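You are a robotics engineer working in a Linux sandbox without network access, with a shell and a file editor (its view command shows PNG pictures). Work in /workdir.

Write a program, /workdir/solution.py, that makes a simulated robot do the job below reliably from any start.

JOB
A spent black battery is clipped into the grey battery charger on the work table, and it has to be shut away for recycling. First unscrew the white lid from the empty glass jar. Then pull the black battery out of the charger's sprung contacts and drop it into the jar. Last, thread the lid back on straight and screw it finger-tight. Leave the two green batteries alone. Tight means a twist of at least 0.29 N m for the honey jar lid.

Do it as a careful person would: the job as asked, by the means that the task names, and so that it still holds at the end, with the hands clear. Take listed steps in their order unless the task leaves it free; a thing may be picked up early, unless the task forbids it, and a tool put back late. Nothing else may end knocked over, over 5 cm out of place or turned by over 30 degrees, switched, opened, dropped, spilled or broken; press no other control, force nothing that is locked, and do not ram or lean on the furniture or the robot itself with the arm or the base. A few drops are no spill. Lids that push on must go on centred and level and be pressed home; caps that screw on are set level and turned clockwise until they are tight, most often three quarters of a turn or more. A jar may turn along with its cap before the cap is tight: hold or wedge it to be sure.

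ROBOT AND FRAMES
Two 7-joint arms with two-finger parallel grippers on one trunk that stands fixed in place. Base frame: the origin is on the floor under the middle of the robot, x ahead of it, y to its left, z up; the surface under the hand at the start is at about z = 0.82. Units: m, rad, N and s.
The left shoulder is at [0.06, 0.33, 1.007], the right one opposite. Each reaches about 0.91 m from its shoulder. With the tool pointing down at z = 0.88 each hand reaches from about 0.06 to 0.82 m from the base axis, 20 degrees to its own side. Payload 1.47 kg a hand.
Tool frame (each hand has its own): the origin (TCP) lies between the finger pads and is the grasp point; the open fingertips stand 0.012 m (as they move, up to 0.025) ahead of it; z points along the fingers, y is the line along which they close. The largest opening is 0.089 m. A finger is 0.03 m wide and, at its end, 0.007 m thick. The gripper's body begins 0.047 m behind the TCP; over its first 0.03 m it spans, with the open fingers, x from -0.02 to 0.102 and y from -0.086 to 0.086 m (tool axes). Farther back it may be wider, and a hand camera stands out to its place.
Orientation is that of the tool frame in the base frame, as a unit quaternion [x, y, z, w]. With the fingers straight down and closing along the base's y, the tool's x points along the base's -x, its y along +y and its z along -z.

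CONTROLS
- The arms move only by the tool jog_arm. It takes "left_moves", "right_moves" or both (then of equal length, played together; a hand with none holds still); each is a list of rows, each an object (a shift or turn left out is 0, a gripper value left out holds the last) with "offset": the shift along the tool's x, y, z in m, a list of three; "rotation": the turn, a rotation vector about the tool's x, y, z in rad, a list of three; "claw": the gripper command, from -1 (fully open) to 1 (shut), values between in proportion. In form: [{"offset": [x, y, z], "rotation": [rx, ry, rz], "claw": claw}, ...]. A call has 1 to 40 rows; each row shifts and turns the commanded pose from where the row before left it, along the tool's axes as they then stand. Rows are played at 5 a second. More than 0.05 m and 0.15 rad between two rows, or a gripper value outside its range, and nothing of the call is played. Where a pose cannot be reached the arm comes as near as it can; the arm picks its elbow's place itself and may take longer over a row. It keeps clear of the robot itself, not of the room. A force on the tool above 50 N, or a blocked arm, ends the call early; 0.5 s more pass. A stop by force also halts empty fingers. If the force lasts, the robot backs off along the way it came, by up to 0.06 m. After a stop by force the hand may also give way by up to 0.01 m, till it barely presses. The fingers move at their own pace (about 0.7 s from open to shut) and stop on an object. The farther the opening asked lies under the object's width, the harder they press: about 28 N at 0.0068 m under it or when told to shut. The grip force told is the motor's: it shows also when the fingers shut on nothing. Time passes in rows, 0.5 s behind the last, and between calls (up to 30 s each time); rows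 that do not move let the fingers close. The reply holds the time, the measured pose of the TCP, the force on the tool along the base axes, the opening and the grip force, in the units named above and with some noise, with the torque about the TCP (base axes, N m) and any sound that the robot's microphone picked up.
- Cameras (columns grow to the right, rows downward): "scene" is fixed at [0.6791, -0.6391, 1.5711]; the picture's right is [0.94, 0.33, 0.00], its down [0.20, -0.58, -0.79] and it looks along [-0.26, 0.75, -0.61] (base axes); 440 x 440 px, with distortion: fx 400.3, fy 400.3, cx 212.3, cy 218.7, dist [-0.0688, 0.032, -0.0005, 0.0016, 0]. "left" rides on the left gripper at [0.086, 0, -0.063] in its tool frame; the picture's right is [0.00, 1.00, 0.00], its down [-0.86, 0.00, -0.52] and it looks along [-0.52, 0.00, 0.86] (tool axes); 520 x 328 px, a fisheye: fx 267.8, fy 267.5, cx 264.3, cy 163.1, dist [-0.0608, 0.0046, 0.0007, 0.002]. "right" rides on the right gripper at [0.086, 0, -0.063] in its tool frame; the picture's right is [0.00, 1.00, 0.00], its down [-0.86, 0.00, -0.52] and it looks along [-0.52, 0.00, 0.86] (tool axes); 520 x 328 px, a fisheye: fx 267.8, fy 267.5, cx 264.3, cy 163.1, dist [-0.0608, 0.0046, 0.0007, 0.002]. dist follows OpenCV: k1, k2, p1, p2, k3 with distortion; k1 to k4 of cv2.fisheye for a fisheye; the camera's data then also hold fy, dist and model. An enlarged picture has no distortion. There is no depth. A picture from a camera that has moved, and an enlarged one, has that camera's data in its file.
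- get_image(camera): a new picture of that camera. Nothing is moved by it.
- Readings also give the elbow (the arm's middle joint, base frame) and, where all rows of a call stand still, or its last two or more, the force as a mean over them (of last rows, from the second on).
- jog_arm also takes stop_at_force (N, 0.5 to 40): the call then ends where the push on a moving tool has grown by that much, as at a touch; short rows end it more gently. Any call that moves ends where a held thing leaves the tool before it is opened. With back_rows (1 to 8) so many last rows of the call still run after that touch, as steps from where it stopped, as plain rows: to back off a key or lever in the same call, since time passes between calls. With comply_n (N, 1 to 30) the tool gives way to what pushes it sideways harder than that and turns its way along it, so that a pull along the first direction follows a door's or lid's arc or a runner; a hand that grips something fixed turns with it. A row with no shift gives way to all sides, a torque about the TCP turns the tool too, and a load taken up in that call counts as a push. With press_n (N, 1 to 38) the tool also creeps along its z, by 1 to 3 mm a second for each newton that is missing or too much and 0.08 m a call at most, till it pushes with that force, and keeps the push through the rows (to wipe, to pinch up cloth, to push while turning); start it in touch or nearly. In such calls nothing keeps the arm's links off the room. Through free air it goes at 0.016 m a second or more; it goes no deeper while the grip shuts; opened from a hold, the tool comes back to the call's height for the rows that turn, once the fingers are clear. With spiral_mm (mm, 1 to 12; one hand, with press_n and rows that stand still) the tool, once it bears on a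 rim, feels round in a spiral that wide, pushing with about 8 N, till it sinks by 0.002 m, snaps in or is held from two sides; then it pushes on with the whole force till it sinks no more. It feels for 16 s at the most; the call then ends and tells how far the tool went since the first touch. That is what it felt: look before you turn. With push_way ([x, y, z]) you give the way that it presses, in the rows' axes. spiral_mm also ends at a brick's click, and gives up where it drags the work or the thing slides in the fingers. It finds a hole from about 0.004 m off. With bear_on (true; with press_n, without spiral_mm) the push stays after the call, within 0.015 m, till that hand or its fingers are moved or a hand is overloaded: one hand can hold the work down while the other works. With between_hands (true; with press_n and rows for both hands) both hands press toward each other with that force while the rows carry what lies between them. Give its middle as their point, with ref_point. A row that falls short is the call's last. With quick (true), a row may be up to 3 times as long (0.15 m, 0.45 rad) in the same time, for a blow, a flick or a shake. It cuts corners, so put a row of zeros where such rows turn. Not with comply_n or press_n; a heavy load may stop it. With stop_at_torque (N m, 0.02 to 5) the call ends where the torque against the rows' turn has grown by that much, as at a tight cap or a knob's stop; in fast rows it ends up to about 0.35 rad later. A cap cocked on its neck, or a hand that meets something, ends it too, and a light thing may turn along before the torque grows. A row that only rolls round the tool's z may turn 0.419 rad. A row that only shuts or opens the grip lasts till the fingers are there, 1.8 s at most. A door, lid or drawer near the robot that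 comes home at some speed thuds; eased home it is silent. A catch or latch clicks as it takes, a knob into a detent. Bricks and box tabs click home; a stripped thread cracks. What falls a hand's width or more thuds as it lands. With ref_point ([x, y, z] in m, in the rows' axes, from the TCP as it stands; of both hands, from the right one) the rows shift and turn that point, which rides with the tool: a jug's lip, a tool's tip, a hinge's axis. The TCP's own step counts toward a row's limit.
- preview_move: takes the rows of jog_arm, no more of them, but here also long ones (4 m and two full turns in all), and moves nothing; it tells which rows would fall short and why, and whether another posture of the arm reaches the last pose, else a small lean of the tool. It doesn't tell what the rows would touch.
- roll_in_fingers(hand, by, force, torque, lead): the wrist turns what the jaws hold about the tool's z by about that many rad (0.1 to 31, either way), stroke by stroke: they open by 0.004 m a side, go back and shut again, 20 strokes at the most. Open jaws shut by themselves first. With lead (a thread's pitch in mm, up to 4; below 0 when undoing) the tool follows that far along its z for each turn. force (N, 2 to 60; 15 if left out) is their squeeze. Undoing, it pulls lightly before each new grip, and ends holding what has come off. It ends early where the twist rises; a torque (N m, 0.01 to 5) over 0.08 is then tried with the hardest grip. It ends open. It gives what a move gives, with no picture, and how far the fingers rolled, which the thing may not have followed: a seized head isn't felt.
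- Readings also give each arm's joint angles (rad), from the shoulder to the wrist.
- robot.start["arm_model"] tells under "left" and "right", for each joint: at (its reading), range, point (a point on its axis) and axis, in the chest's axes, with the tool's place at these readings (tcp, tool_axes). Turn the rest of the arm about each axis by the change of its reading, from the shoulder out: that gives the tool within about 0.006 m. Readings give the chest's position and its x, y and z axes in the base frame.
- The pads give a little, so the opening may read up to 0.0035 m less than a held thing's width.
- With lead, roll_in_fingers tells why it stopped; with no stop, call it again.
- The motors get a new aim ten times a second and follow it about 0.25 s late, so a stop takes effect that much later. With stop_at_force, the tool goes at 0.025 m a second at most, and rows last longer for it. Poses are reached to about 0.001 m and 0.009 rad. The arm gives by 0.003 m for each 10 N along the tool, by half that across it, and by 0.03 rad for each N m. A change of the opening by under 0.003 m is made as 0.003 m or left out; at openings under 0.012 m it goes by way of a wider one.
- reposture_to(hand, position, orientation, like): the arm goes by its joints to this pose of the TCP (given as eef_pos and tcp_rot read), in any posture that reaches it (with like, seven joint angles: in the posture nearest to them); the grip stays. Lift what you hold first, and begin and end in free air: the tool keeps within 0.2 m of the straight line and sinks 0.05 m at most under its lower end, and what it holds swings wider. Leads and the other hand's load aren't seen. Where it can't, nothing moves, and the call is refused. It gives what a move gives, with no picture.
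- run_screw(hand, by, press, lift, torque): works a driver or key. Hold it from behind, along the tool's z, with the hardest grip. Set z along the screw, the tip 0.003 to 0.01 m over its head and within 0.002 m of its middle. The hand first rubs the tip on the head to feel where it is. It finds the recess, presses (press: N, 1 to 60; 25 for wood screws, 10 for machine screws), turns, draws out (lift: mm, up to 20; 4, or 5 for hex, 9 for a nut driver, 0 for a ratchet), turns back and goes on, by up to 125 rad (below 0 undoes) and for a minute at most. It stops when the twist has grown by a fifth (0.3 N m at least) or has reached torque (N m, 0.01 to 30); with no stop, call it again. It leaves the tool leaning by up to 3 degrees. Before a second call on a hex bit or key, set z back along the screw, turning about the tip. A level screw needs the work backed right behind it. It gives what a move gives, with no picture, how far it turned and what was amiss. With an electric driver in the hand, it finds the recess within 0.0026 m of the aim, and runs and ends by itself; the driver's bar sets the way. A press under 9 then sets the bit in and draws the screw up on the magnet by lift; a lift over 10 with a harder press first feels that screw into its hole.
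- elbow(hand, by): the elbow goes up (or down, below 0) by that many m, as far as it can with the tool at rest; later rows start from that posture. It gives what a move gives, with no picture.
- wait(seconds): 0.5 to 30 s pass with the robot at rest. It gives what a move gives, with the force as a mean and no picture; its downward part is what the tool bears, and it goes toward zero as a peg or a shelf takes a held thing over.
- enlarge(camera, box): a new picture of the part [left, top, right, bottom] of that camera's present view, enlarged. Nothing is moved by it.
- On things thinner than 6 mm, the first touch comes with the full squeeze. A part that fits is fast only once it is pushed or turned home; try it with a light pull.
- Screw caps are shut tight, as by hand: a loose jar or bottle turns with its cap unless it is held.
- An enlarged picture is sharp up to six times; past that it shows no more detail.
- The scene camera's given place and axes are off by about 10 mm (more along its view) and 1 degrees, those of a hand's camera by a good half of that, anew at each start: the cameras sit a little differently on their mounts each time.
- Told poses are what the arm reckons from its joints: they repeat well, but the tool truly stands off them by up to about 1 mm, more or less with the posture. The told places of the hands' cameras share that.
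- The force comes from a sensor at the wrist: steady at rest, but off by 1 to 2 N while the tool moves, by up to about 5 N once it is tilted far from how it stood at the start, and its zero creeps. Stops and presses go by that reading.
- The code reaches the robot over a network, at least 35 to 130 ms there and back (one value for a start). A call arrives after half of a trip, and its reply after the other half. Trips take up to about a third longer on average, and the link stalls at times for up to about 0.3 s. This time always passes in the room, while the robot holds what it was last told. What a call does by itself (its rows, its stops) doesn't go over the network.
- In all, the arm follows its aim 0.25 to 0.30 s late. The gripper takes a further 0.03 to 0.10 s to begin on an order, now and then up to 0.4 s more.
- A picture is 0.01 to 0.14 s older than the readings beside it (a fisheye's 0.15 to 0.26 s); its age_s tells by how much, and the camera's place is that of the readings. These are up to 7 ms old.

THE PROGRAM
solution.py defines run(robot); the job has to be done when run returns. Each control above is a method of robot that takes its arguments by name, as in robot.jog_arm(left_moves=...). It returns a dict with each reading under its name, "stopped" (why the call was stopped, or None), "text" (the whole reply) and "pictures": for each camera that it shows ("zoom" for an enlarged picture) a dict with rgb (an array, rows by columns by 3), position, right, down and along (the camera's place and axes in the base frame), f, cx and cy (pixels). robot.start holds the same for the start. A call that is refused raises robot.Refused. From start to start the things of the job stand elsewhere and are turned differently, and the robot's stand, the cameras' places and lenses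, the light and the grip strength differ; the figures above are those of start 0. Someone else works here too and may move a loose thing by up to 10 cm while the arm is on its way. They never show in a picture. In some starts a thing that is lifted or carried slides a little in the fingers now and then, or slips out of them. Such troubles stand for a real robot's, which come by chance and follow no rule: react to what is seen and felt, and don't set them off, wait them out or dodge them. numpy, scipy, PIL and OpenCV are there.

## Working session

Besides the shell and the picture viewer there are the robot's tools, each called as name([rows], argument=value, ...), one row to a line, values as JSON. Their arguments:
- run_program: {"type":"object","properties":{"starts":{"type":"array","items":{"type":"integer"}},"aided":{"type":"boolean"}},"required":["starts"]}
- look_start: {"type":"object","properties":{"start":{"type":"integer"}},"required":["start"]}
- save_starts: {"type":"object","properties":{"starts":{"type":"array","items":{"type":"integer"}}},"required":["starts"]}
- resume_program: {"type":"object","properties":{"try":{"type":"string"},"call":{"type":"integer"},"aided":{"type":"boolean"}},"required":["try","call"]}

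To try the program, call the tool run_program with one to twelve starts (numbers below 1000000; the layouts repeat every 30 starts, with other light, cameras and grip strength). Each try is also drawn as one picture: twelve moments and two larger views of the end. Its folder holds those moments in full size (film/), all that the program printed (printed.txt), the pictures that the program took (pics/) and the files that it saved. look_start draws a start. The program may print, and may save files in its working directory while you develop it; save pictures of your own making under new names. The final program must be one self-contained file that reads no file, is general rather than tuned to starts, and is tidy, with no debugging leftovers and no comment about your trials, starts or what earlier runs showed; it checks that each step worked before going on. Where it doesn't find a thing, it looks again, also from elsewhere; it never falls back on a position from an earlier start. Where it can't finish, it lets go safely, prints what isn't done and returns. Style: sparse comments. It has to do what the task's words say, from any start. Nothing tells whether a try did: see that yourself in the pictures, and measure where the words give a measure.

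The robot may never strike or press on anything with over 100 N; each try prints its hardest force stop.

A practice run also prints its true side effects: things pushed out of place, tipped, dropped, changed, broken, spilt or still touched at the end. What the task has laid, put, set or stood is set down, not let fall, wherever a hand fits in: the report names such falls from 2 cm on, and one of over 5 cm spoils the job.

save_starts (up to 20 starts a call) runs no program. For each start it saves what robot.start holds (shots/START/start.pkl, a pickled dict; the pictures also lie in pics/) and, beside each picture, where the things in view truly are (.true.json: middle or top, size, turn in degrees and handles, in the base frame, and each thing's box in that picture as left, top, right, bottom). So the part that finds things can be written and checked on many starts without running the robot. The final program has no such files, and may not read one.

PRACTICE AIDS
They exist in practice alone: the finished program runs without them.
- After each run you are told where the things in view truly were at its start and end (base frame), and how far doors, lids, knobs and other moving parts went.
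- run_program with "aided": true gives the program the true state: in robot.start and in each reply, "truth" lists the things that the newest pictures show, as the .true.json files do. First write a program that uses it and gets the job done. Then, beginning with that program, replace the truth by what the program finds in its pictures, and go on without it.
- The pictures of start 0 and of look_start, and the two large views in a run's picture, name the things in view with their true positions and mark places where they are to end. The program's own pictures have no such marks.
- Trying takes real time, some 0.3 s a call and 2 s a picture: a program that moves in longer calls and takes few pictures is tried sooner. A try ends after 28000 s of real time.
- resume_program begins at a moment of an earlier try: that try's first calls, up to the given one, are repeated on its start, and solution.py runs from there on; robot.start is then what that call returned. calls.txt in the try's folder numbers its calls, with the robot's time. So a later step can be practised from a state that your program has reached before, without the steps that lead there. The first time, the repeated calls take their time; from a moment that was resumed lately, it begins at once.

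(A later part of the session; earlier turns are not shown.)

```bash
cd /workdir; for s in 107 112 114; do echo == $s; grep -nE "find_cell|pick_cell|cell_grasp|drop_cell|SEE cell|!!|preview" runs/017_start$s/log.txt | cut -c1-230 | head -${N:-48}; done
```

```text
== 107
102: 149.8 find_cell   l jog_13 p[0.6400 0.0295 1.0601] g0.0889 F[0.0 0.5 0.9] Tz-0.04 q[1.0 0.4 -0.6 1.5 -0.0 0.9 -1.0]  
103: 150.9 find_cell   l wait 0 p[0.6401 0.0295 1.0601] g0.0889 F[0.2 0.4 0.5] Tz-0.03 q[1.0 0.4 -0.6 1.5 -0.0 0.9 -1.0]  
104:     SEE cell l pic21 [0.5857 0.2052 0.8404 0.7678] share 0.19 err[-229.3 125.2 -12.6] tilt0
105:     SEE cell l pic22 [0.8146 0.0786 0.8521 1.5723] share 0.86 err[-0.4 -1.4 -0.9] tilt0
106: 154.5 pick_cell   l jog_ 5 p[0.7740 0.0783 0.9652] g0.0889 F[0.3 0.4 0.4] Tz-0.02 q[0.6 0.9 -0.4 0.9 0.2 1.1 -1.3]  
107: 155.6 pick_cell   l wait 0 p[0.7739 0.0782 0.9651] g0.0889 F[0.4 0.4 0.4] Tz-0.02 q[0.6 0.9 -0.4 0.9 0.2 1.1 -1.3]  
108:     SEE cell l pic24 [0.8148 0.0794 0.8526 1.5749] share 0.90 err[-0.2 -0.6 -0.4] tilt0
109: 157.3 pick_cell   l jog_ 2 p[0.7938 0.0792 0.9086] g0.0889 F[0.4 0.2 0.5] Tz-0.01 q[0.5 1.0 -0.4 0.8 0.2 1.0 -1.3]  
110: 158.4 pick_cell   l wait 0 p[0.7936 0.0791 0.9093] g0.0889 F[0.3 0.5 0.6] Tz-0.03 q[0.5 1.0 -0.4 0.8 0.2 1.0 -1.3]  
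111:     SEE cell l pic26 [0.8151 0.0795 0.8530 1.5693] share 0.90 err[0.1 -0.5 0.0] tilt0
112: 161.2 pick_cell   l jog_ 1 p[0.7935 0.0790 0.9084] g0.0222 F[0.2 0.5 0.3] Tz-0.03 q[0.5 1.0 -0.4 0.8 0.2 1.0 -1.3]  
113: 162.3 pick_cell   l jog_ 2 p[0.8041 0.0804 0.8866] g0.0222 F[0.2 0.7 0.8] Tz-0.03 q[0.5 1.1 -0.4 0.7 0.2 1.0 -1.3]  
114: 163.2 pick_cell   l jog_ 1 p[0.8029 0.0777 0.8857] g0.0222 F[0.2 0.2 0.4] Tz-0.01 q[0.5 1.1 -0.4 0.7 0.2 1.0 -1.3]  
115: 164.1 pick_cell   l jog_ 1 p[0.8021 0.0793 0.8855] g0.0222 F[0.2 0.6 0.7] Tz-0.04 q[0.5 1.1 -0.4 0.8 0.2 1.0 -1.3]  
116: 164.9 pick_cell   l jog_ 1 p[0.8033 0.0793 0.8863] g0.0222 F[0.4 0.8 0.8] Tz-0.04 q[0.5 1.1 -0.4 0.8 0.2 1.0 -1.3]  
117: 167.6 pick_cell   l jog_10 p[0.8081 0.0790 0.8740] g0.0222 F[-0.2 -0.1 1.0] Tz-0.01 q[0.5 1.1 -0.4 0.7 0.2 1.0 -1.3]  
118: 168.7 pick_cell   l jog_ 1 p[0.8081 0.0791 0.8741] g0.0144 F[0.0 0.4 0.4] Tz-0.02 q[0.5 1.1 -0.4 0.7 0.2 1.0 -1.3]  
119: 169.8 pick_cell   l wait 0 p[0.8081 0.0791 0.8741] g0.0144 F[-0.6 0.4 1.1] Tz-0.01 q[0.5 1.1 -0.4 0.7 0.2 1.0 -1.3]  
120: 171.7 pick_cell   l jog_ 5 p[0.8081 0.0800 0.8938] g0.0144 F[-0.3 0.5 0.5] Tz-0.04 q[0.5 1.1 -0.4 0.6 0.2 1.1 -1.3] cell@[-1 -0 22] tilt1  
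121: 172.8 pick_cell   l jog_ 3 p[0.8065 0.0788 0.9296] g0.0144 F[0.0 0.4 0.4] Tz-0.02 q[0.4 1.2 -0.3 0.4 0.2 1.2 -1.3] cell@[-1 0 22] tilt1  
122: 173.7 pick_cell   l jog_ 2 p[0.8050 0.0808 0.9369] g0.0144 F[0.0 0.6 0.2] Tz-0.03 q[0.4 1.2 -0.3 0.4 0.2 1.2 -1.3] cell@[-1 1 22] tilt1  
123: 174.6 pick_cell   l jog_ 1 p[0.8048 0.0806 0.9404] g0.0144 F[0.3 0.3 0.2] Tz-0.02 q[0.4 1.2 -0.3 0.4 0.2 1.2 -1.3] cell@[-1 0 22] tilt1  
124: 175.5 pick_cell   l jog_ 1 p[0.8040 0.0811 0.9439] g0.0144 F[0.3 0.6 0.2] Tz-0.04 q[0.4 1.2 -0.3 0.4 0.2 1.3 -1.3] cell@[-1 1 22] tilt1  
125:!! Trouble: the left hand cannot get to its place
134: 185.4 drop_cell   l jog_ 6 p[0.6073 0.0818 0.9629] g0.0000 F[0.0 0.3 0.2] Tz-0.01 q[1.1 0.3 -0.6 1.9 0.0 0.7 -1.1] cell@[-14 10 141] tilt133 heard: thud stopped in row 6 (left hand): the held thing left the tool; the commande
135:!! Trouble: the left hand lost what it held
143: 202.0 find_cell   l jog_13 p[0.6385 0.0296 1.0603] g0.0889 F[-0.3 0.7 0.5] Tz-0.04 q[1.1 0.4 -0.7 1.5 0.0 0.9 -1.1]  
144: 203.1 find_cell   l wait 0 p[0.6386 0.0296 1.0603] g0.0889 F[-0.3 0.6 0.5] Tz-0.03 q[1.1 0.4 -0.7 1.5 0.0 0.9 -1.1]  
145:     SEE cell l pic32 [0.6390 0.0940 0.8258 1.7017] share 0.83 err[-0.0 -1.0 -1.2] tilt167
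146: 206.2 pick_cell   l jog_ 4 p[0.6387 0.0939 0.9447] g0.0889 F[-0.1 0.3 0.7] Tz-0.01 q[0.8 0.6 -0.5 1.3 0.3 1.3 -1.2]  
147: 207.4 pick_cell   l wait 0 p[0.6388 0.0940 0.9448] g0.0889 F[-0.1 0.3 0.6] Tz-0.01 q[0.8 0.6 -0.5 1.3 0.3 1.3 -1.2]  
148:     SEE cell l pic34 [0.6391 0.0944 0.8266 1.7016] share 0.79 err[0.1 -0.6 -0.4] tilt167
149: 208.8 pick_cell   l jog_ 2 p[0.6396 0.0951 0.8871] g0.0889 F[-0.1 0.3 0.8] Tz-0.01 q[0.8 0.7 -0.5 1.4 0.4 1.1 -1.3]  
150: 210.0 pick_cell   l wait 0 p[0.6395 0.0952 0.8870] g0.0889 F[0.0 0.4 0.6] Tz-0.01 q[0.8 0.7 -0.5 1.4 0.4 1.1 -1.3]  
151:     SEE cell l pic36 [0.6393 0.0952 0.8266 1.7016] share 0.79 err[0.3 0.2 -0.4] tilt167
152: 211.9 pick_cell   l jog_ 1 p[0.6395 0.0952 0.8869] g0.0226 F[0.0 0.4 0.7] Tz0.00 q[0.8 0.7 -0.5 1.4 0.4 1.1 -1.3]  
153: 213.0 pick_cell   l jog_ 2 p[0.6392 0.0938 0.8632] g0.0226 F[0.1 0.3 0.9] Tz0.00 q[0.8 0.7 -0.5 1.5 0.4 1.1 -1.3]  
154: 215.7 pick_cell   l jog_10 p[0.6395 0.0931 0.8492] g0.0226 F[0.1 0.3 0.6] Tz-0.01 q[0.8 0.7 -0.5 1.5 0.4 1.1 -1.3]  
155: 216.8 pick_cell   l jog_ 1 p[0.6393 0.0932 0.8492] g0.0144 F[0.0 0.3 0.7] Tz0.00 q[0.8 0.7 -0.5 1.5 0.4 1.1 -1.3]  
156: 217.9 pick_cell   l wait 0 p[0.6394 0.0932 0.8492] g0.0144 F[0.1 0.4 0.7] Tz-0.01 q[0.8 0.7 -0.5 1.5 0.4 1.1 -1.3]  
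157: 219.6 pick_cell   l jog_ 5 p[0.6392 0.0929 0.8691] g0.0144 F[0.1 0.4 0.4] Tz-0.01 q[0.8 0.7 -0.5 1.4 0.4 1.1 -1.3] cell@[-2 -0 22] tilt167  
158: 221.7 pick_cell   l jog_ 3 p[0.6392 0.0933 0.9637] g0.0144 F[0.4 0.5 0.5] Tz-0.01 q[0.8 0.6 -0.6 1.3 0.3 1.3 -1.2] cell@[-2 0 22] tilt167  
165: 229.6 drop_cell   l jog_ 2 p[0.5995 0.0933 0.9671] g0.0144 F[0.1 0.4 0.4] Tz-0.01 q[0.9 0.5 -0.6 1.5 0.3 1.3 -1.2] cell@[-2 0 22] tilt167  
166: 232.8 drop_cell   l jog_12 p[0.3857 0.0362 0.9848] g0.0144 F[0.6 1.2 1.4] Tz-0.07 q[0.7 -0.0 -0.5 2.5 1.4 1.4 -2.4] cell@[-2 0 21] tilt101  
169: 235.7 drop_cell   l jog_ 4 p[0.3707 -0.0415 0.9858] g0.0144 F[0.6 0.8 1.0] Tz-0.07 q[0.8 -0.0 -0.4 2.4 1.6 1.2 -2.4] cell@[-2 0 22] tilt102  
172: 238.2 drop_cell   l jog_ 2 p[0.3713 -0.0417 0.9528] g0.0144 F[0.6 0.9 1.0] Tz-0.05 q[0.8 0.1 -0.4 2.4 1.7 1.3 -2.5] cell@[-2 1 22] tilt101  
173: 239.3 drop_cell   l jog_ 1 p[0.3711 -0.0418 0.9526] g0.0293 F[0.6 1.0 1.4] Tz-0.05 q[0.8 0.1 -0.4 2.4 1.7 1.3 -2.5]  
174: 240.4 drop_cell   l jog_ 2 p[0.3751 -0.0232 1.0004] g0.0293 F[0.5 0.8 1.5] Tz-0.05 q[0.8 -0.1 -0.4 2.5 1.6 1.3 -2.4]  
== 112
103: 146.5 find_cell   l jog_13 p[0.6402 0.0300 1.0611] g0.0887 F[-0.6 -0.1 -0.2] Tz0.00 q[1.1 0.4 -0.7 1.5 0.0 0.9 -1.1]  
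104: 147.6 find_cell   l wait 0 p[0.6400 0.0299 1.0610] g0.0887 F[-0.5 0.0 -0.2] Tz0.00 q[1.1 0.4 -0.7 1.5 0.0 0.9 -1.1]  
105:     SEE cell l pic21 [0.7657 0.0791 0.8533 1.5753] share 0.71 err[0.7 -0.9 0.3] tilt0
106:     SEE cell l pic22 [0.5844 0.1901 0.8606 0.7470] share 0.24 err[-180.6 110.1 7.6] tilt0
107:     SEE cell l pic23 [0.5871 0.1867 0.8771 0.0345] share 0.33 err[-177.9 106.7 24.1] tilt0
108:     SEE cell l pic24 [0.7772 0.0909 0.8583 2.8661] share 0.36 err[12.2 10.9 5.3] tilt0
109:     SEE cell l pic25 [0.5732 0.2200 0.8264 3.1950] share 0.24 err[-191.8 140.0 -26.6] tilt0
110: 151.4 pick_cell   l jog_ 4 p[0.7246 0.0788 0.9664] g0.0887 F[-0.5 0.0 -0.3] Tz0.00 q[0.8 0.7 -0.6 1.3 0.3 0.9 -1.3]  
111: 152.5 pick_cell   l wait 0 p[0.7246 0.0788 0.9663] g0.0887 F[-0.3 0.2 -0.3] Tz-0.01 q[0.8 0.7 -0.6 1.3 0.3 0.9 -1.3]  
112:     SEE cell l pic27 [0.7662 0.0793 0.8533 1.5789] share 0.93 err[1.2 -0.7 0.3] tilt0
113: 153.8 pick_cell   l jog_ 2 p[0.7456 0.0788 0.9095] g0.0887 F[-0.6 -0.1 -0.3] Tz0.00 q[0.7 0.8 -0.5 1.3 0.3 0.8 -1.3]  
114: 154.9 pick_cell   l wait 0 p[0.7454 0.0788 0.9097] g0.0887 F[-0.4 0.1 0.0] Tz0.00 q[0.7 0.8 -0.5 1.3 0.3 0.8 -1.3]  
115:     SEE cell l pic29 [0.7657 0.0786 0.8540 1.5658] share 0.98 err[0.7 -1.4 1.0] tilt0
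116: 156.4 pick_cell   l jog_ 1 p[0.7456 0.0793 0.9094] g0.0223 F[-0.6 0.2 -0.2] Tz-0.01 q[0.7 0.8 -0.5 1.2 0.3 0.8 -1.3]  
117: 157.6 pick_cell   l jog_ 2 p[0.7541 0.0794 0.8862] g0.0223 F[0.0 0.4 -0.4] Tz0.00 q[0.7 0.9 -0.5 1.2 0.3 0.8 -1.3]  
118: 160.5 pick_cell   l jog_10 p[0.7592 0.0783 0.8748] g0.0229 F[-1.1 0.1 0.0] Tz0.00 q[0.7 0.9 -0.5 1.2 0.3 0.8 -1.3]  stopped in row 10 (left hand): the force on the tool changed by as much as was asked; the commanded pose now 
119: 162.0 pick_cell   l jog_ 1 p[0.7590 0.0787 0.8747] g0.0223 F[-0.9 0.1 0.5] Tz-0.01 q[0.7 0.9 -0.5 1.2 0.3 0.8 -1.3]  
120: 163.0 pick_cell   l jog_ 1 p[0.7587 0.0796 0.8747] g0.0143 F[-0.2 0.2 0.2] Tz-0.02 q[0.7 0.9 -0.5 1.2 0.3 0.8 -1.3]  
121: 164.1 pick_cell   l wait 0 p[0.7586 0.0795 0.8747] g0.0143 F[-0.1 -0.2 0.3] Tz0.00 q[0.7 0.9 -0.5 1.2 0.3 0.8 -1.3]  
122: 165.7 pick_cell   l jog_ 5 p[0.7584 0.0793 0.8949] g0.0143 F[-0.6 0.2 -0.3] Tz-0.01 q[0.7 0.9 -0.5 1.2 0.3 0.8 -1.3] cell@[-1 1 23] tilt14  
123: 167.1 pick_cell   l jog_ 3 p[0.7586 0.0801 0.9653] g0.0000 F[-0.4 -0.4 -0.2] Tz0.02 q[0.7 0.8 -0.5 1.1 0.3 1.0 -1.3] cell@[26 211 70] tilt144  stopped in row 3 (left hand): the held thing left the tool; the commanded pose is 
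124:!! Trouble: the left hand lost what it held
131: 179.8 find_cell   l jog_13 p[0.6413 0.0315 1.0604] g0.0887 F[-0.4 0.3 -0.4] Tz-0.02 q[0.9 0.3 -0.4 1.5 -0.1 0.9 -1.0]  
132: 180.8 find_cell   l wait 0 p[0.6413 0.0315 1.0602] g0.0887 F[-0.4 0.2 -0.3] Tz-0.02 q[0.9 0.3 -0.4 1.5 -0.1 0.9 -1.0]  
133:     SEE cell l pic31 [0.5559 0.0491 0.8129 3.6859] share 0.38 err[-6.1 -6.9 -14.1] tilt52
134:     SEE cell l pic32 [0.5872 0.1960 0.8539 0.7428] share 0.26 err[25.2 140.0 26.9] tilt52
135:     SEE cell l pic33 [0.5733 0.2269 0.8212 3.3077] share 0.17 err[11.3 170.9 -5.8] tilt52
136:     SEE cell l pic34 [0.5620 0.0478 0.8471 1.5839] share 0.50 err[0.0 -8.2 20.1] tilt52
137:     SEE cell l pic35 [0.6841 -0.0601 0.8654 3.1265] share 0.00 err[122.1 -116.1 38.4] tilt52
138: 185.0 find_cell   l jog_ 6 p[0.4605 0.0797 1.0589] g0.0887 F[-0.4 0.1 -0.3] Tz0.00 q[1.0 -0.2 -0.3 2.0 -0.2 1.2 -0.9]  
139: 186.0 find_cell   l wait 0 p[0.4606 0.0797 1.0591] g0.0887 F[-0.5 0.1 -0.1] Tz0.00 q[1.0 -0.2 -0.3 2.0 -0.2 1.2 -0.9]  
140:     SEE cell l pic37 [0.5618 0.0553 0.8252 1.5416] share 0.64 err[-0.2 -0.7 -1.8] tilt52
141:     SEE cell l pic38 [0.3349 0.2700 0.8430 3.6769] share 0.24 err[-227.1 214.0 16.0] tilt52
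142:     SEE cell l pic39 [0.3437 0.2557 0.8649 2.9878] share 0.29 err[-218.3 199.7 37.9] tilt52
143:     SEE cell l pic40 [0.3399 0.2895 0.8258 0.5808] share 0.21 err[-222.1 233.5 -1.2] tilt52
144:     SEE cell l pic41 [0.5432 0.0294 0.8342 3.0401] share 0.00 err[-18.8 -26.6 7.2] tilt52
145: 189.9 pick_cell   l jog_ 5 p[0.5610 0.0557 0.9459] g0.0887 F[-0.1 0.1 -0.1] Tz0.00 q[0.9 0.4 -0.4 1.6 0.2 1.2 -1.2]  
146: 190.9 pick_cell   l wait 0 p[0.5610 0.0558 0.9458] g0.0887 F[-0.1 0.2 0.0] Tz0.00 q[0.9 0.4 -0.4 1.6 0.2 1.2 -1.2]  
147:     SEE cell l pic43 [0.5595 0.0537 0.8306 1.5965] share 0.57 err[-2.5 -2.3 3.6] tilt52
148: 193.0 pick_cell   l jog_ 2 p[0.5600 0.0532 0.8896] g0.0887 F[-0.2 0.5 -0.3] Tz0.01 q[0.8 0.4 -0.4 1.7 0.2 1.0 -1.2]  
149: 194.0 pick_cell   l wait 0 p[0.5601 0.0531 0.8900] g0.0887 F[-0.2 0.4 -0.2] Tz0.00 q[0.8 0.4 -0.4 1.7 0.2 1.0 -1.2]  
150:     SEE cell l pic45 [0.5591 0.0545 0.8281 1.6177] share 0.50 err[-2.9 -1.5 1.1] tilt52
151:!! Trouble: the battery is not where it was
159: 206.4 find_cell   l jog_13 p[0.6400 0.0301 1.0609] g0.0887 F[-0.6 0.0 -0.4] Tz-0.01 q[0.8 0.3 -0.4 1.5 -0.1 0.9 -1.0]  
160: 207.5 find_cell   l wait 0 p[0.6399 0.0302 1.0610] g0.0887 F[-0.5 0.1 -0.3] Tz-0.02 q[0.8 0.3 -0.4 1.5 -0.1 0.9 -1.0]  
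161:     SEE cell l pic47 [0.5570 0.0416 0.8345 3.7982] share 0.29 err[-5.0 -14.4 7.5] tilt52
162:     SEE cell l pic48 [0.5852 0.2011 0.8499 0.6851] share 0.24 err[23.2 145.1 22.9] tilt52
163:     SEE cell l pic49 [0.5748 0.2079 0.8410 3.2388] share 0.21 err[12.8 151.9 14.0] tilt52
== 114
162: 202.4 find_cell   l jog_13 p[0.6395 0.0306 1.0599] g0.0888 F[0.4 -0.1 -0.2] Tz0.00 q[1.1 0.4 -0.7 1.5 0.0 0.9 -1.1]  
163: 203.4 find_cell   l wait 0 p[0.6395 0.0306 1.0598] g0.0888 F[0.2 -0.3 -0.2] Tz0.02 q[1.1 0.4 -0.7 1.5 0.0 0.9 -1.1]  
164:     SEE cell l pic27 [0.8147 0.0304 0.8527 1.5729] share 0.86 err[-0.3 0.4 -0.3] tilt0
165:   preview left hand would fall short: row 6, 7 (row 6: the arm is stretched; short by 0.024 m and 0.0 rad; no clear posture reaches the last pose from here; it does with the tool turned by [0.0, -0.524, 0.0] ra
166: 206.1 pick_cell   l jog_ 5 p[0.7663 0.0311 0.9622] g0.0888 F[0.2 -0.2 0.0] Tz0.02 q[0.7 0.9 -0.5 0.9 0.3 1.0 -1.2]  
167: 207.1 pick_cell   l wait 0 p[0.7661 0.0312 0.9622] g0.0888 F[0.2 -0.2 -0.2] Tz0.02 q[0.7 0.9 -0.5 1.0 0.3 1.0 -1.2]  
168:     SEE cell l pic29 [0.8152 0.0304 0.8525 1.5681] share 0.93 err[0.2 0.4 -0.5] tilt0
169: 208.4 pick_cell   l jog_ 2 p[0.7915 0.0296 0.9092] g0.0888 F[0.4 -0.4 0.8] Tz0.02 q[0.6 1.1 -0.5 0.8 0.3 1.0 -1.2]  
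170: 209.4 pick_cell   l wait 0 p[0.7905 0.0300 0.9069] g0.0888 F[0.1 -0.2 0.1] Tz0.02 q[0.6 1.1 -0.5 0.8 0.3 1.0 -1.2]  
171:     SEE cell l pic31 [0.8154 0.0306 0.8526 1.5711] share 0.86 err[0.4 0.6 -0.4] tilt0
172: 212.0 pick_cell   l jog_ 1 p[0.7908 0.0288 0.9071] g0.0227 F[0.1 -0.2 -0.1] Tz0.02 q[0.6 1.1 -0.5 0.8 0.3 1.0 -1.2]  
173: 213.0 pick_cell   l jog_ 2 p[0.8008 0.0310 0.8853] g0.0227 F[0.2 0.1 -0.1] Tz0.00 q[0.6 1.1 -0.4 0.7 0.3 0.9 -1.2]  
174: 213.8 pick_cell   l jog_ 1 p[0.8007 0.0301 0.8851] g0.0227 F[0.0 -0.1 -0.2] Tz0.01 q[0.6 1.1 -0.4 0.7 0.3 1.0 -1.2]  
175: 216.5 pick_cell   l jog_10 p[0.8062 0.0294 0.8720] g0.0227 F[-0.5 -0.3 0.2] Tz0.00 q[0.6 1.2 -0.4 0.6 0.3 1.0 -1.2]  
176: 217.5 pick_cell   l jog_ 1 p[0.8064 0.0297 0.8723] g0.0143 F[0.2 0.4 0.5] Tz0.01 q[0.6 1.2 -0.4 0.6 0.3 1.0 -1.2]  
177: 218.5 pick_cell   l wait 0 p[0.8063 0.0295 0.8723] g0.0143 F[0.3 0.6 0.7] Tz0.00 q[0.6 1.2 -0.4 0.6 0.3 1.0 -1.2]  
178: 220.1 pick_cell   l jog_ 5 p[0.8066 0.0300 0.8910] g0.0143 F[0.2 -0.1 -0.7] Tz0.01 q[0.5 1.2 -0.4 0.6 0.3 1.0 -1.2] cell@[-1 -0 20] tilt16  
179: 220.9 pick_cell   l jog_ 3 p[0.8054 0.0299 0.9073] g0.0143 F[0.3 -0.1 -0.5] Tz0.01 q[0.5 1.3 -0.4 0.4 0.2 1.1 -1.2] cell@[-1 -0 20] tilt16  
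180: 221.8 pick_cell   l jog_ 2 p[0.8042 0.0311 0.9168] g0.0143 F[0.4 0.0 -0.6] Tz0.01 q[0.5 1.3 -0.4 0.4 0.2 1.2 -1.2] cell@[-1 -0 21] tilt16  
181: 222.6 pick_cell   l jog_ 2 p[0.8035 0.0313 0.9225] g0.0143 F[-0.2 -0.2 -0.3] Tz0.03 q[0.5 1.3 -0.4 0.3 0.2 1.2 -1.2] cell@[-1 -0 20] tilt16  
182: 223.5 pick_cell   l jog_ 2 p[0.8018 0.0316 0.9342] g0.0143 F[0.1 0.1 -0.1] Tz-0.01 q[0.5 1.2 -0.4 0.4 0.2 1.1 -1.2] cell@[-1 -0 20] tilt16  
183:!! Trouble: the left hand cannot get to its place
186:   preview right hand would fall short: row 9 (row 9: the arm would meet the other arm; short by 0.017 m and 0.0 rad; no clear posture reaches the last pose from here; it does with the tool turned by [0.192, 0.1
197:!! Trouble: the right hand cannot get to its place
201:   preview right hand would fall short: row 9 (row 9: the arm would meet the other arm; short by 0.02 m and 0.0 rad; no clear posture reaches the last pose from here; it does with the tool turned by [0.262, 0.0,
212:!! Trouble: the right hand cannot get to its place
216:   preview right hand would fall short: row 9 (row 9: the arm would meet the other arm; short by 0.02 m and 0.0 rad; no clear posture reaches the last pose from here; it does with the tool turned by [0.262, 0.0,
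227:!! Trouble: the right hand cannot get to its place
231:   preview right hand would fall short: row 9 (row 9: the arm would meet the other arm; short by 0.018 m and 0.0 rad; no clear posture reaches the last pose from here; it does with the tool turned by [0.262, 0.0
242:!! Trouble: the right hand cannot get to its place
253:!! Trouble: the left hand cannot get to its place
264:!! Trouble: the left hand cannot get to its place
274:!! Trouble: the left hand cannot get to its place
284:!! Trouble: the left hand cannot get to its place
294:!! Trouble: the left hand cannot get to its place
297:!! Not done: dropping the battery into the jar, screwing the lid on, clearing the hands
```

```bash
cd /workdir && for d in runs/012_* runs/014_* runs/017_*; do echo -n "$d: "; grep -oE "(cell|lid)@\[[^]]*\] tilt[0-9]+" $d/log.txt | sed -E 's/-0/0/g; s/ tilt/t/' | uniq | awk '{printf "%s ", $0}' | cut -c1-700; echo; done
```

```text
runs/012_start100: lid@[1 0 15]t0 lid@[0 0 14]t0 lid@[1 -1 14]t0 cell@[0 0 22]t7 cell@[-1 0 22]t7 cell@[-3 0 21]t78 cell@[-3 0 20]t78 cell@[-3 0 21]t78 lid@[0 0 16]t0 lid@[0 0 15]t0 lid@[0 0 16]t3 lid@[1 0 16]t0 lid@[0 0 16]t0 lid@[1 0 16]t0 lid@[0 0 16]t0 lid@[1 0 17]t1 lid@[0 0 17]t1 lid@[1 0 16]t2 lid@[0 0 16]t2 lid@[1 0 17]t2 lid@[0 0 17]t2 lid@[0 0 16]t2 lid@[1 -1 16]t0 lid@[0 0 17]t0 lid@[0 -1 16]t0 lid@[0 0 13]t1 lid@[0 0 14]t1 lid@[0 0 13]t2 lid@[0 0 13]t1 lid@[0 0 13]t0 lid@[0 -1 13]t0 lid@[1 0 16]t0 lid@[0 0 9]t0 lid@[1 0 10]t0 lid@[0 0 9]t0 lid@[1 -1 9]t0 lid@[1 -1 13]t0 lid@[0 0 12]t0 lid@[1 -1 13]t0 lid@[1 0 13]t0 lid@[1 -1 13]t0 lid@[1 0 12]t0 

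runs/012_start101: lid@[-1 0 15]t0 lid@[0 0 14]t1 lid@[0 -1 14]t0 cell@[1 0 21]t12 cell@[1 1 20]t12 cell@[-153 -2 50]t91 

runs/014_start102: lid@[0 0 17]t0 lid@[0 0 18]t0 lid@[0 0 17]t0 lid@[0 1 17]t0 cell@[-2 -1 22]t5 cell@[-2 -1 21]t78 cell@[-2 0 21]t78 cell@[-2 -1 21]t78 lid@[0 0 16]t0 lid@[1 0 16]t0 lid@[0 0 16]t1 lid@[0 1 15]t1 lid@[1 0 16]t1 lid@[0 1 16]t1 

runs/014_start103: lid@[0 0 15]t0 lid@[0 0 16]t1 lid@[0 0 15]t0 cell@[1 0 22]t2 cell@[0 0 22]t2 cell@[1 0 23]t79 cell@[0 -1 22]t79 cell@[0 0 23]t79 lid@[2 0 15]t0 lid@[1 0 15]t0 lid@[1 0 16]t0 

runs/014_start104: lid@[0 0 16]t0 lid@[0 0 17]t1 lid@[0 0 16]t0 cell@[-1 0 23]t4 cell@[-1 -1 23]t4 cell@[0 -1 23]t4 cell@[2 -1 22]t78 cell@[1 -2 22]t79 cell@[3 -2 22]t78 lid@[0 0 16]t0 lid@[-1 0 16]t0 lid@[0 0 16]t1 lid@[-1 0 15]t1 lid@[0 0 15]t1 lid@[0 0 16]t0 

runs/014_start105: lid@[-1 0 16]t0 lid@[0 0 16]t0 lid@[-1 0 16]t0 lid@[-1 -1 16]t0 cell@[-2 0 22]t1 cell@[-2 0 21]t79 cell@[-2 -1 22]t79 cell@[-2 0 21]t79 lid@[0 0 15]t0 lid@[-1 0 13]t0 lid@[0 0 13]t0 lid@[-1 0 13]t2 lid@[0 0 14]t0 

runs/017_start106: lid@[1 0 16]t0 lid@[0 0 16]t1 lid@[0 0 16]t0 lid@[1 1 15]t0 cell@[1 0 21]t11 cell@[1 0 22]t10 cell@[1 0 22]t78 cell@[1 1 22]t78 cell@[0 0 23]t78 lid@[-1 0 10]t1 lid@[0 0 10]t1 lid@[-1 0 10]t1 lid@[0 0 10]t1 lid@[-1 0 10]t1 lid@[0 0 10]t1 

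runs/017_start107: lid@[-1 -1 15]t0 lid@[-1 0 15]t0 lid@[-1 -1 15]t0 cell@[-1 0 22]t1 cell@[-1 1 22]t1 cell@[-1 0 22]t1 cell@[-1 1 22]t1 cell@[-14 10 141]t133 cell@[-2 0 22]t167 cell@[-2 0 21]t101 cell@[-2 0 22]t102 cell@[-2 1 22]t101 lid@[-1 -1 16]t0 lid@[0 -1 16]t1 lid@[0 -1 15]t0 lid@[-1 -1 15]t0 lid@[0 0 16]t0 

runs/017_start108: lid@[-1 1 16]t0 lid@[0 1 17]t1 lid@[0 1 16]t1 lid@[-1 0 16]t0 cell@[0 1 21]t16 cell@[0 0 22]t16 cell@[0 0 21]t16 cell@[-1 0 21]t78 cell@[0 0 22]t78 cell@[0 1 21]t78 lid@[0 0 16]t0 lid@[0 0 16]t1 lid@[-1 1 16]t1 lid@[0 0 16]t0 

runs/017_start109: lid@[0 0 16]t0 lid@[-1 0 16]t0 lid@[0 0 16]t0 cell@[-2 -1 21]t8 cell@[-2 0 21]t8 cell@[-2 0 21]t7 cell@[-1 0 21]t79 cell@[-1 0 20]t78 cell@[-1 0 21]t78 lid@[0 0 16]t0 lid@[0 0 16]t1 lid@[0 0 16]t2 lid@[0 0 16]t0 

runs/017_start110: lid@[0 1 17]t0 lid@[0 1 17]t1 lid@[0 1 16]t1 lid@[1 1 17]t1 cell@[1 0 21]t10 cell@[1 -1 21]t9 cell@[0 0 21]t9 cell@[0 0 21]t78 cell@[1 0 21]t78 cell@[0 0 21]t77 lid@[0 1 16]t0 lid@[0 0 16]t1 lid@[0 1 16]t1 lid@[0 0 16]t1 lid@[0 1 16]t1 

runs/017_start111: lid@[1 1 16]t0 lid@[1 0 16]t2 lid@[1 1 16]t1 cell@[-2 0 22]t3 cell@[-1 0 22]t4 cell@[-2 0 22]t79 cell@[-2 0 21]t79 cell@[-1 -1 22]t79 lid@[1 1 17]t0 lid@[2 1 16]t0 lid@[1 1 16]t0 lid@[1 0 16]t1 lid@[1 1 15]t1 lid@[1 1 16]t0 

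runs/017_start112: lid@[1 0 16]t0 lid@[0 -1 15]t0 lid@[0 0 16]t0 lid@[0 0 15]t0 cell@[-1 1 23]t14 cell@[26 211 70]t144 

runs/017_start113: lid@[0 0 15]t0 lid@[-1 1 15]t0 lid@[0 1 15]t0 cell@[1 0 21]t15 cell@[1 1 21]t15 cell@[1 0 21]t78 cell@[0 0 21]t78 cell@[1 0 21]t78 lid@[-1 0 16]t0 lid@[0 0 16]t0 lid@[-1 1 16]t0 lid@[0 1 15]t0 lid@[0 0 15]t1 lid@[0 0 15]t0 lid@[0 0 16]t0 

runs/017_start114: lid@[1 0 17]t0 lid@[0 0 17]t0 lid@[1 0 16]t0 cell@[-1 0 20]t16 cell@[-1 0 21]t16 cell@[-1 0 20]t16 cell@[0 0 20]t16 cell@[-1 0 20]t16 cell@[-1 -1 20]t16 cell@[-1 0 20]t16 cell@[-1 -1 20]t16 cell@[-2 -1 20]t14 cell@[-1 0 21]t14 cell@[0 0 20]t13 cell@[-1 0 20]t13 cell@[-2 0 20]t13 cell@[-1 0 20]t12 cell@[0 0 20]t12 cell@[-1 0 21]t12 cell@[-2 0 20]t11 cell@[-1 0 21]t10 cell@[-1 0 20]t10 cell@[-1 0 20]t9 cell@[-2 0 20]t9 cell@[-1 1 20]t8 

runs/017_start115: lid@[0 0 15]t0 lid@[0 0 15]t1 lid@[0 -1 15]t0 cell@[0 0 20]t6 cell@[1 0 21]t5 cell@[0 0 20]t6 cell@[0 0 20]t78 cell@[0 0 21]t78 cell@[0 0 21]t79 lid@[0 0 16]t0 lid@[1 0 16]t0 lid@[1 0 16]t2 lid@[1 -1 16]t2 lid@[1 0 16]t2 lid@[1 -1 16]t2 lid@[1 0 16]t0 
```

```bash
cd /workdir && sed -n '126,135p' runs/017_start107/log.txt | cut -c1-330; sed -n '163,230p' runs/017_start112/log.txt | grep -vE "share 0\.[0-3]|wait|withdraw" | cut -c1-170; sed -n '184,197p' runs/017_start114/log.txt | cut -c1-200
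```

```text
 176.4 withdraw    r jog_ 1 p[0.3809 -0.3802 1.1202] g0.0889 F[0.0 -0.2 -0.4] Tz0.01 q[-0.2 -0.5 0.1 2.1 0.0 1.6 1.4]  
 177.3 withdraw    r jog_ 1 p[0.3809 -0.3802 1.1202] g0.0889 F[0.0 0.0 -0.2] Tz0.01 q[-0.2 -0.5 0.1 2.1 0.0 1.6 1.4]  
 179.6 search      r jog_ 7 p[0.3663 -0.1430 1.0914] g0.0889 F[0.1 -0.1 -0.1] Tz0.01 q[-0.1 -0.5 0.5 2.1 0.2 1.5 1.9]  
 180.7 search      r wait 0 p[0.3661 -0.1435 1.0913] g0.0889 F[0.0 -0.2 -0.1] Tz0.01 q[-0.1 -0.5 0.5 2.1 0.2 1.5 1.9]  
     SEE collar r pic28 [0.3676 -0.0623 0.9113] share 0.97 err[0.6 0.7 -1.1] tilt0
 182.0 locate_jar  r jog_ 1 p[0.3682 -0.1527 1.0606] g0.0889 F[0.0 0.1 0.1] Tz0.01 q[-0.1 -0.5 0.5 2.2 0.2 1.4 1.9]  
 183.1 locate_jar  r wait 0 p[0.3681 -0.1527 1.0607] g0.0889 F[0.0 0.0 0.3] Tz0.01 q[-0.1 -0.5 0.5 2.2 0.2 1.4 1.9]  
     SEE collar r pic30 [0.3676 -0.0625 0.9111] share 0.91 err[0.6 0.5 -1.3] tilt0
 185.4 drop_cell   l jog_ 6 p[0.6073 0.0818 0.9629] g0.0000 F[0.0 0.3 0.2] Tz-0.01 q[1.1 0.3 -0.6 1.9 0.0 0.7 -1.1] cell@[-14 10 141] tilt133 heard: thud stopped in row 6 (left hand): the held thing left the tool; the commanded pose is now the measured one
!! Trouble: the left hand lost what it held
 211.7 find_cell   l jog_ 6 p[0.4605 0.0793 1.0593] g0.0887 F[-0.8 0.0 -0.1] Tz0.00 q[1.0 -0.2 -0.4 2.0 -0.2 1.2 -0.9]  
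     SEE cell l pic53 [0.5614 0.0554 0.8256 1.5405] share 0.64 err[-0.6 -0.6 -1.4] tilt52
     SEE cell l pic57 [0.5533 0.0360 0.8020 3.0660] share 0.48 err[-8.7 -20.0 -25.0] tilt52
 216.2 pick_cell   l jog_ 5 p[0.5621 0.0556 0.9449] g0.0887 F[-0.5 -0.1 -0.4] Tz-0.01 q[0.8 0.4 -0.4 1.6 0.2 1.1 -1.2]  
     SEE cell l pic59 [0.5594 0.0540 0.8301 1.5960] share 0.64 err[-2.6 -2.0 3.1] tilt52
 218.7 pick_cell   l jog_ 2 p[0.5597 0.0536 0.8907] g0.0887 F[-0.2 0.2 0.1] Tz-0.01 q[0.8 0.4 -0.4 1.7 0.2 1.0 -1.2]  
     SEE cell l pic61 [0.5593 0.0533 0.8306 1.6011] share 0.57 err[-2.7 -2.7 3.6] tilt52
 221.6 pick_cell   l jog_ 1 p[0.5598 0.0539 0.8909] g0.0223 F[-0.3 0.2 -0.1] Tz-0.01 q[0.8 0.4 -0.4 1.7 0.2 1.0 -1.2]  
 222.7 pick_cell   l jog_ 2 p[0.5597 0.0538 0.8653] g0.0223 F[-0.3 0.0 0.2] Tz0.00 q[0.8 0.5 -0.4 1.7 0.2 1.0 -1.2]  
 223.5 pick_cell   l jog_ 1 p[0.5585 0.0531 0.8662] g0.0223 F[-0.2 0.1 -0.2] Tz0.00 q[0.9 0.5 -0.4 1.8 0.2 1.0 -1.2]  
 224.2 pick_cell   l jog_ 1 p[0.5599 0.0528 0.8651] g0.0223 F[-0.3 0.2 -0.2] Tz0.00 q[0.9 0.5 -0.4 1.8 0.2 1.0 -1.2]  
 225.8 pick_cell   l jog_ 1 p[0.5580 0.0540 0.8655] g0.0223 F[0.0 -0.1 0.0] Tz-0.01 q[0.8 0.5 -0.4 1.8 0.2 1.0 -1.2]  
 227.7 pick_cell   l jog_10 p[0.5591 0.0531 0.8601] g0.0223 F[-0.5 0.4 0.8] Tz-0.01 q[0.8 0.5 -0.4 1.8 0.2 1.0 -1.2]  stopped in row 7 (left hand): the force on the tool 
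 228.5 pick_cell   l jog_ 1 p[0.5589 0.0529 0.8603] g0.0223 F[-0.5 0.1 0.4] Tz0.00 q[0.9 0.5 -0.4 1.8 0.2 0.9 -1.2]  
 229.5 pick_cell   l jog_ 1 p[0.5583 0.0537 0.8603] g0.0000 F[-0.4 -0.1 0.0] Tz-0.01 q[0.9 0.5 -0.4 1.8 0.2 0.9 -1.2]  
!! Trouble: the left fingers closed to 0.0 m
 242.9 find_cell   l jog_13 p[0.6397 0.0293 1.0587] g0.0887 F[-0.5 -0.1 -0.8] Tz0.00 q[0.9 0.3 -0.4 1.5 -0.1 0.9 -1.0]  
 248.2 find_cell   l jog_ 6 p[0.4612 0.0801 1.0597] g0.0887 F[-0.5 0.0 0.0] Tz-0.01 q[1.0 -0.2 -0.3 2.0 -0.2 1.2 -0.9]  
     SEE cell l pic70 [0.5615 0.0550 0.8262 1.5133] share 0.62 err[0.5 -1.0 -0.8] tilt62
 253.3 pick_cell   l jog_ 5 p[0.5608 0.0554 0.9470] g0.0887 F[-0.4 -0.2 -0.2] Tz-0.01 q[0.8 0.4 -0.4 1.6 0.2 1.2 -1.2]  
     SEE cell l pic75 [0.5572 0.0562 0.8241 1.6392] share 0.50 err[-3.8 0.2 -2.9] tilt62
!! Trouble: the battery is not where it was
 265.8 find_cell   l jog_13 p[0.6400 0.0296 1.0611] g0.0887 F[-0.5 0.1 0.1] Tz0.00 q[0.8 0.3 -0.3 1.5 -0.1 0.9 -1.0]  
 270.4 find_cell   l jog_ 6 p[0.4597 0.0798 1.0601] g0.0887 F[0.0 -0.1 0.1] Tz-0.01 q[0.9 -0.2 -0.2 2.0 -0.2 1.2 -0.9]  
     SEE cell l pic84 [0.5604 0.0555 0.8248 1.5671] share 0.57 err[-0.6 -0.5 -2.2] tilt62
 224.3 withdraw    r jog_ 1 p[0.3800 -0.3795 1.1195] g0.0888 F[0.0 0.0 -0.2] Tz0.00 q[-0.4 -0.5 0.2 2.1 0.1 1.6 1.3]  
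 225.2 withdraw    r jog_ 1 p[0.3800 -0.3795 1.1195] g0.0888 F[0.0 -0.2 -0.2] Tz0.00 q[-0.4 -0.5 0.2 2.1 0.1 1.6 1.3]  
   preview right hand would fall short: row 9 (row 9: the arm would meet the other arm; short by 0.017 m and 0.0 rad; no clear posture reaches the last pose from here; it does with the tool turned by 
 226.9 search      r jog_ 5 p[0.3812 -0.2196 1.0927] g0.0888 F[-0.2 -0.4 -0.1] Tz-0.02 q[-0.3 -0.5 0.4 2.1 0.2 1.5 1.7]  
 227.9 search      r wait 0 p[0.3811 -0.2201 1.0927] g0.0888 F[-0.3 -0.3 -0.1] Tz-0.01 q[-0.3 -0.5 0.4 2.1 0.2 1.5 1.7]  
     SEE collar r pic33 [0.2012 -0.3293 0.9267] share 0.13 err[-239.8 -465.3 14.3] tilt0
 230.0 search      r jog_ 6 p[0.3805 -0.0200 1.0936] g0.0888 F[-0.1 -0.2 -0.3] Tz0.00 q[-0.2 -0.2 0.9 1.8 0.2 1.5 2.2]  
 231.0 search      r wait 0 p[0.3802 -0.0202 1.0937] g0.0888 F[-0.2 -0.3 -0.2] Tz-0.01 q[-0.2 -0.2 0.9 1.8 0.2 1.5 2.2]  
     SEE collar r pic35 [0.4417 0.1376 0.9105] share 0.75 err[0.7 1.6 -1.9] tilt0
 232.6 locate_jar  r jog_ 3 p[0.4250 0.0290 1.0689] g0.0888 F[-0.3 0.0 -0.3] Tz0.00 q[-0.1 0.2 1.0 1.6 -0.2 1.4 2.5]  
 233.4 locate_jar  r jog_ 1 p[0.4249 0.0288 1.0689] g0.0888 F[-0.2 -0.1 0.0] Tz-0.01 q[-0.1 0.2 1.0 1.6 -0.2 1.4 2.5]  
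 234.2 locate_jar  r jog_ 1 p[0.4249 0.0288 1.0689] g0.0888 F[-0.1 0.0 -0.1] Tz0.00 q[-0.1 0.2 1.0 1.6 -0.2 1.4 2.5]  
 235.0 locate_jar  r jog_ 1 p[0.4249 0.0288 1.0689] g0.0888 F[-0.2 -0.1 -0.3] Tz0.00 q[-0.1 0.2 1.0 1.6 -0.2 1.4 2.5]  
!! Trouble: the right hand cannot get to its place
```

```bash
cd /workdir && cat dev/rec.py; ls runs/017_start112/pics | sed -n '60,100p' | tr '\n' ' '; grep -nE "fetch_lid|seat_lid|held_lid|SEE lid" runs/017_start106/log.txt | cut -c1-200; grep -n -A8 "SEE lid" runs/017_start106/log.txt | sed -n '8,16p' | cut -c1-200
```

```text
import pickle,glob,json,numpy as np,cv2
from main import *
SH={'lid':LID,'shut':SHUT_LID,'collar':COLLAR,'cell':CELL}
def files(run): return [f for f in sorted(glob.glob(f'/workdir/runs/{run}/pics/*.png'),key=lambda f:int(f.split('/')[-1].split('_')[0])) if '/000_' not in f]
def picture(run,n):
    f=files(run)[n-1]; d=json.load(open(f[:-4]+'.json')); d['rgb']=cv2.imread(f)[:,:,::-1]; return d
def records(run): return pickle.load(open(f'/workdir/runs/{run}/ex.pkl','rb'))
def view(run,e): return View(picture(run,e['pic'])).remounted(e['mount'])
def draw(run,e,state=None,size=480):
    p=picture(run,e['pic']); v=View(p).remounted(e['mount']); im=p['rgb'][:,:,::-1].copy()
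    for u in v.project(SH[e['name']].outline(e['state'] if state is None else state,v)[0]): cv2.circle(im,tuple(np.round(u*8).astype(int)),10,(0,0,255),-1,shift=3)
    cv2.putText(im,f"{run[4:]} {e['pic']} {e['name']} {e['share']:.2f}",(4,18),0,0.6,(0,255,255),2)
    return cv2.resize(im,(size*im.shape[1]//im.shape[0],size),interpolation=cv2.INTER_AREA)
def sheet(ims,cols=4):
    rows=[np.hstack(ims[i:i+cols]) for i in range(0,len(ims),cols)]; W=max(r.shape[1] for r in rows)
    cv2.imwrite('/workdir/dev/v.png',np.vstack([np.pad(r,((0,0),(0,W-r.shape[1]),(0,0))) for r in rows]))
if __name__=='__main__':
    import sys; ims=[]
    for a in sys.argv[1:]:
        run,ns=a.split(':'); R={e['pic']:e for e in records(run)}
        for n in map(int,ns.split(',')):
            if n in R: ims.append(draw(run,R[n]))
            else: im=picture(run,n)['rgb'][:,:,::-1]; ims.append(cv2.resize(im,(480*im.shape[1]//im.shape[0],480)))
    sheet(ims)
154_zoom.png 158_left.json 158_left.png 159_zoom.json 159_zoom.png 179_left.json 179_left.png 180_zoom.json 180_zoom.png 181_zoom.json 181_zoom.png 182_zoom.json 182_zoom.png 183_zoom.json 183_zoom.png 184_zoom.json 184_zoom.png 189_left.json 189_left.png 190_zoom.json 190_zoom.png 191_zoom.json 191_zoom.png 192_zoom.json 192_zoom.png 193_zoom.json 193_zoom.png 194_zoom.json 194_zoom.png 198_left.json 198_left.png 199_zoom.json 199_zoom.png 202_left.json 202_left.png 203_zoom.json 203_zoom.png 216_left.json 216_left.png 217_zoom.json 217_zoom.png 172:     SEE lid r pic59 [0.3597 -0.2688 0.8357] share 0.91 err[0.7 1.2 1.7] tilt0
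173: 231.9 fetch_lid   r jog_ 4 p[0.3604 -0.2691 0.9646] g0.0888 F[-0.1 0.2 0.0] Tz-0.01 q[-0.2 -0.6 0.3 2.6 0.2 1.2 1.6]  
174: 233.2 fetch_lid   r jog_ 3 p[0.3597 -0.2679 0.8858] g0.0888 F[0.2 0.3 0.3] Tz-0.01 q[-0.1 -0.5 0.4 2.7 0.2 0.9 1.6]  
175: 234.3 fetch_lid   r wait 0 p[0.3598 -0.2680 0.8863] g0.0888 F[0.3 0.1 0.3] Tz-0.01 q[-0.1 -0.5 0.4 2.7 0.2 0.9 1.6]  
176:     SEE lid r pic61 [0.3598 -0.2693 0.8347] share 0.96 err[0.8 0.7 0.7] tilt0
188: 249.4 seat_lid    r jog_ 4 p[0.3594 -0.2695 0.9661] g0.0585 F[0.1 0.6 0.5] Tz-0.01 q[-0.2 -0.6 0.3 2.6 0.2 1.2 1.6] lid@[-1 0 10] tilt1  
189: 251.1 seat_lid    r jog_ 5 p[0.3405 -0.1205 0.9640] g0.0585 F[0.1 0.3 -0.2] Tz-0.01 q[0.0 -0.5 0.5 2.4 0.3 1.1 1.6] lid@[-1 0 10] tilt1  
190: 252.2 held_lid    r wait 0 p[0.3405 -0.1211 0.9642] g0.0585 F[0.4 0.3 0.2] Tz-0.01 q[0.0 -0.5 0.5 2.4 0.3 1.1 1.6] lid@[-0 0 10] tilt1  
191:     SEE lid r pic63 [0.3403 -0.1195 0.9601 0.0074 0.0062] share 0.79 err[0.3 1.5 -0.9] tilt1
192: 253.9 seat_lid    r jog_ 2 p[0.3422 -0.1226 0.9513] g0.0585 F[-0.1 0.4 0.3] Tz-0.01 q[0.0 -0.5 0.6 2.5 0.3 1.1 1.6] lid@[-1 0 10] tilt1  
193: 254.8 seat_lid    r jog_ 1 p[0.3404 -0.1221 0.9509] g0.0585 F[0.3 0.1 0.1] Tz-0.02 q[0.0 -0.5 0.6 2.5 0.3 1.1 1.6] lid@[-0 0 10] tilt1  
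194: 255.7 seat_lid    r jog_ 1 p[0.3421 -0.1229 0.9510] g0.0585 F[0.4 0.2 0.3] Tz-0.02 q[0.0 -0.5 0.6 2.5 0.3 1.1 1.6] lid@[-0 0 10] tilt1  
195: 256.6 seat_lid    r jog_ 1 p[0.3414 -0.1214 0.9499] g0.0585 F[0.3 0.1 0.2] Tz-0.02 q[0.0 -0.5 0.6 2.5 0.3 1.1 1.6] lid@[-1 0 10] tilt1  
196: 258.4 seat_lid    r jog_12 p[0.3416 -0.1226 0.9463] g0.0585 F[0.0 0.2 0.2] Tz-0.01 q[0.0 -0.5 0.6 2.5 0.3 1.1 1.6] lid@[-1 0 10] tilt1  stopped in row 6 (right hand): the force on the tool change
197: 276.5 seat_lid    r jog_ 2 p[0.3422 -0.1211 0.9373] g0.0585 F[0.0 -1.6 6.4] Tz-0.06 q[0.0 -0.4 0.6 2.5 0.3 1.0 1.6] lid@[-0 0 10] tilt1  
179- 237.9 take_lid    r jog_ 1 p[0.3591 -0.2695 0.8857] g0.0729 F[0.1 0.3 0.2] Tz-0.01 q[-0.2 -0.5 0.4 2.7 0.2 0.9 1.6]  
180- 238.8 take_lid    r jog_ 1 p[0.3599 -0.2688 0.8853] g0.0729 F[0.1 0.6 0.2] Tz-0.01 q[-0.2 -0.5 0.4 2.7 0.2 0.9 1.6]  
181- 241.3 take_lid    r jog_ 9 p[0.3598 -0.2700 0.8439] g0.0729 F[0.0 0.5 0.3] Tz-0.01 q[-0.2 -0.4 0.4 2.8 0.2 0.7 1.6]  
182- 242.2 take_lid    r jog_ 1 p[0.3599 -0.2699 0.8442] g0.0729 F[0.1 0.5 0.3] Tz-0.01 q[-0.2 -0.4 0.4 2.8 0.2 0.7 1.6]  
183- 243.1 take_lid    r jog_ 1 p[0.3602 -0.2686 0.8431] g0.0729 F[-0.1 0.2 0.5] Tz-0.01 q[-0.2 -0.4 0.4 2.8 0.2 0.7 1.6]  
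184- 244.0 take_lid    r jog_ 1 p[0.3596 -0.2700 0.8430] g0.0729 F[0.0 0.3 0.2] Tz-0.01 q[-0.2 -0.4 0.4 2.8 0.2 0.7 1.6]  
--
191:     SEE lid r pic63 [0.3403 -0.1195 0.9601 0.0074 0.0062] share 0.79 err[0.3 1.5 -0.9] tilt1
192- 253.9 seat_lid    r jog_ 2 p[0.3422 -0.1226 0.9513] g0.0585 F[-0.1 0.4 0.3] Tz-0.01 q[0.0 -0.5 0.6 2.5 0.3 1.1 1.6] lid@[-1 0 10] tilt1  
```

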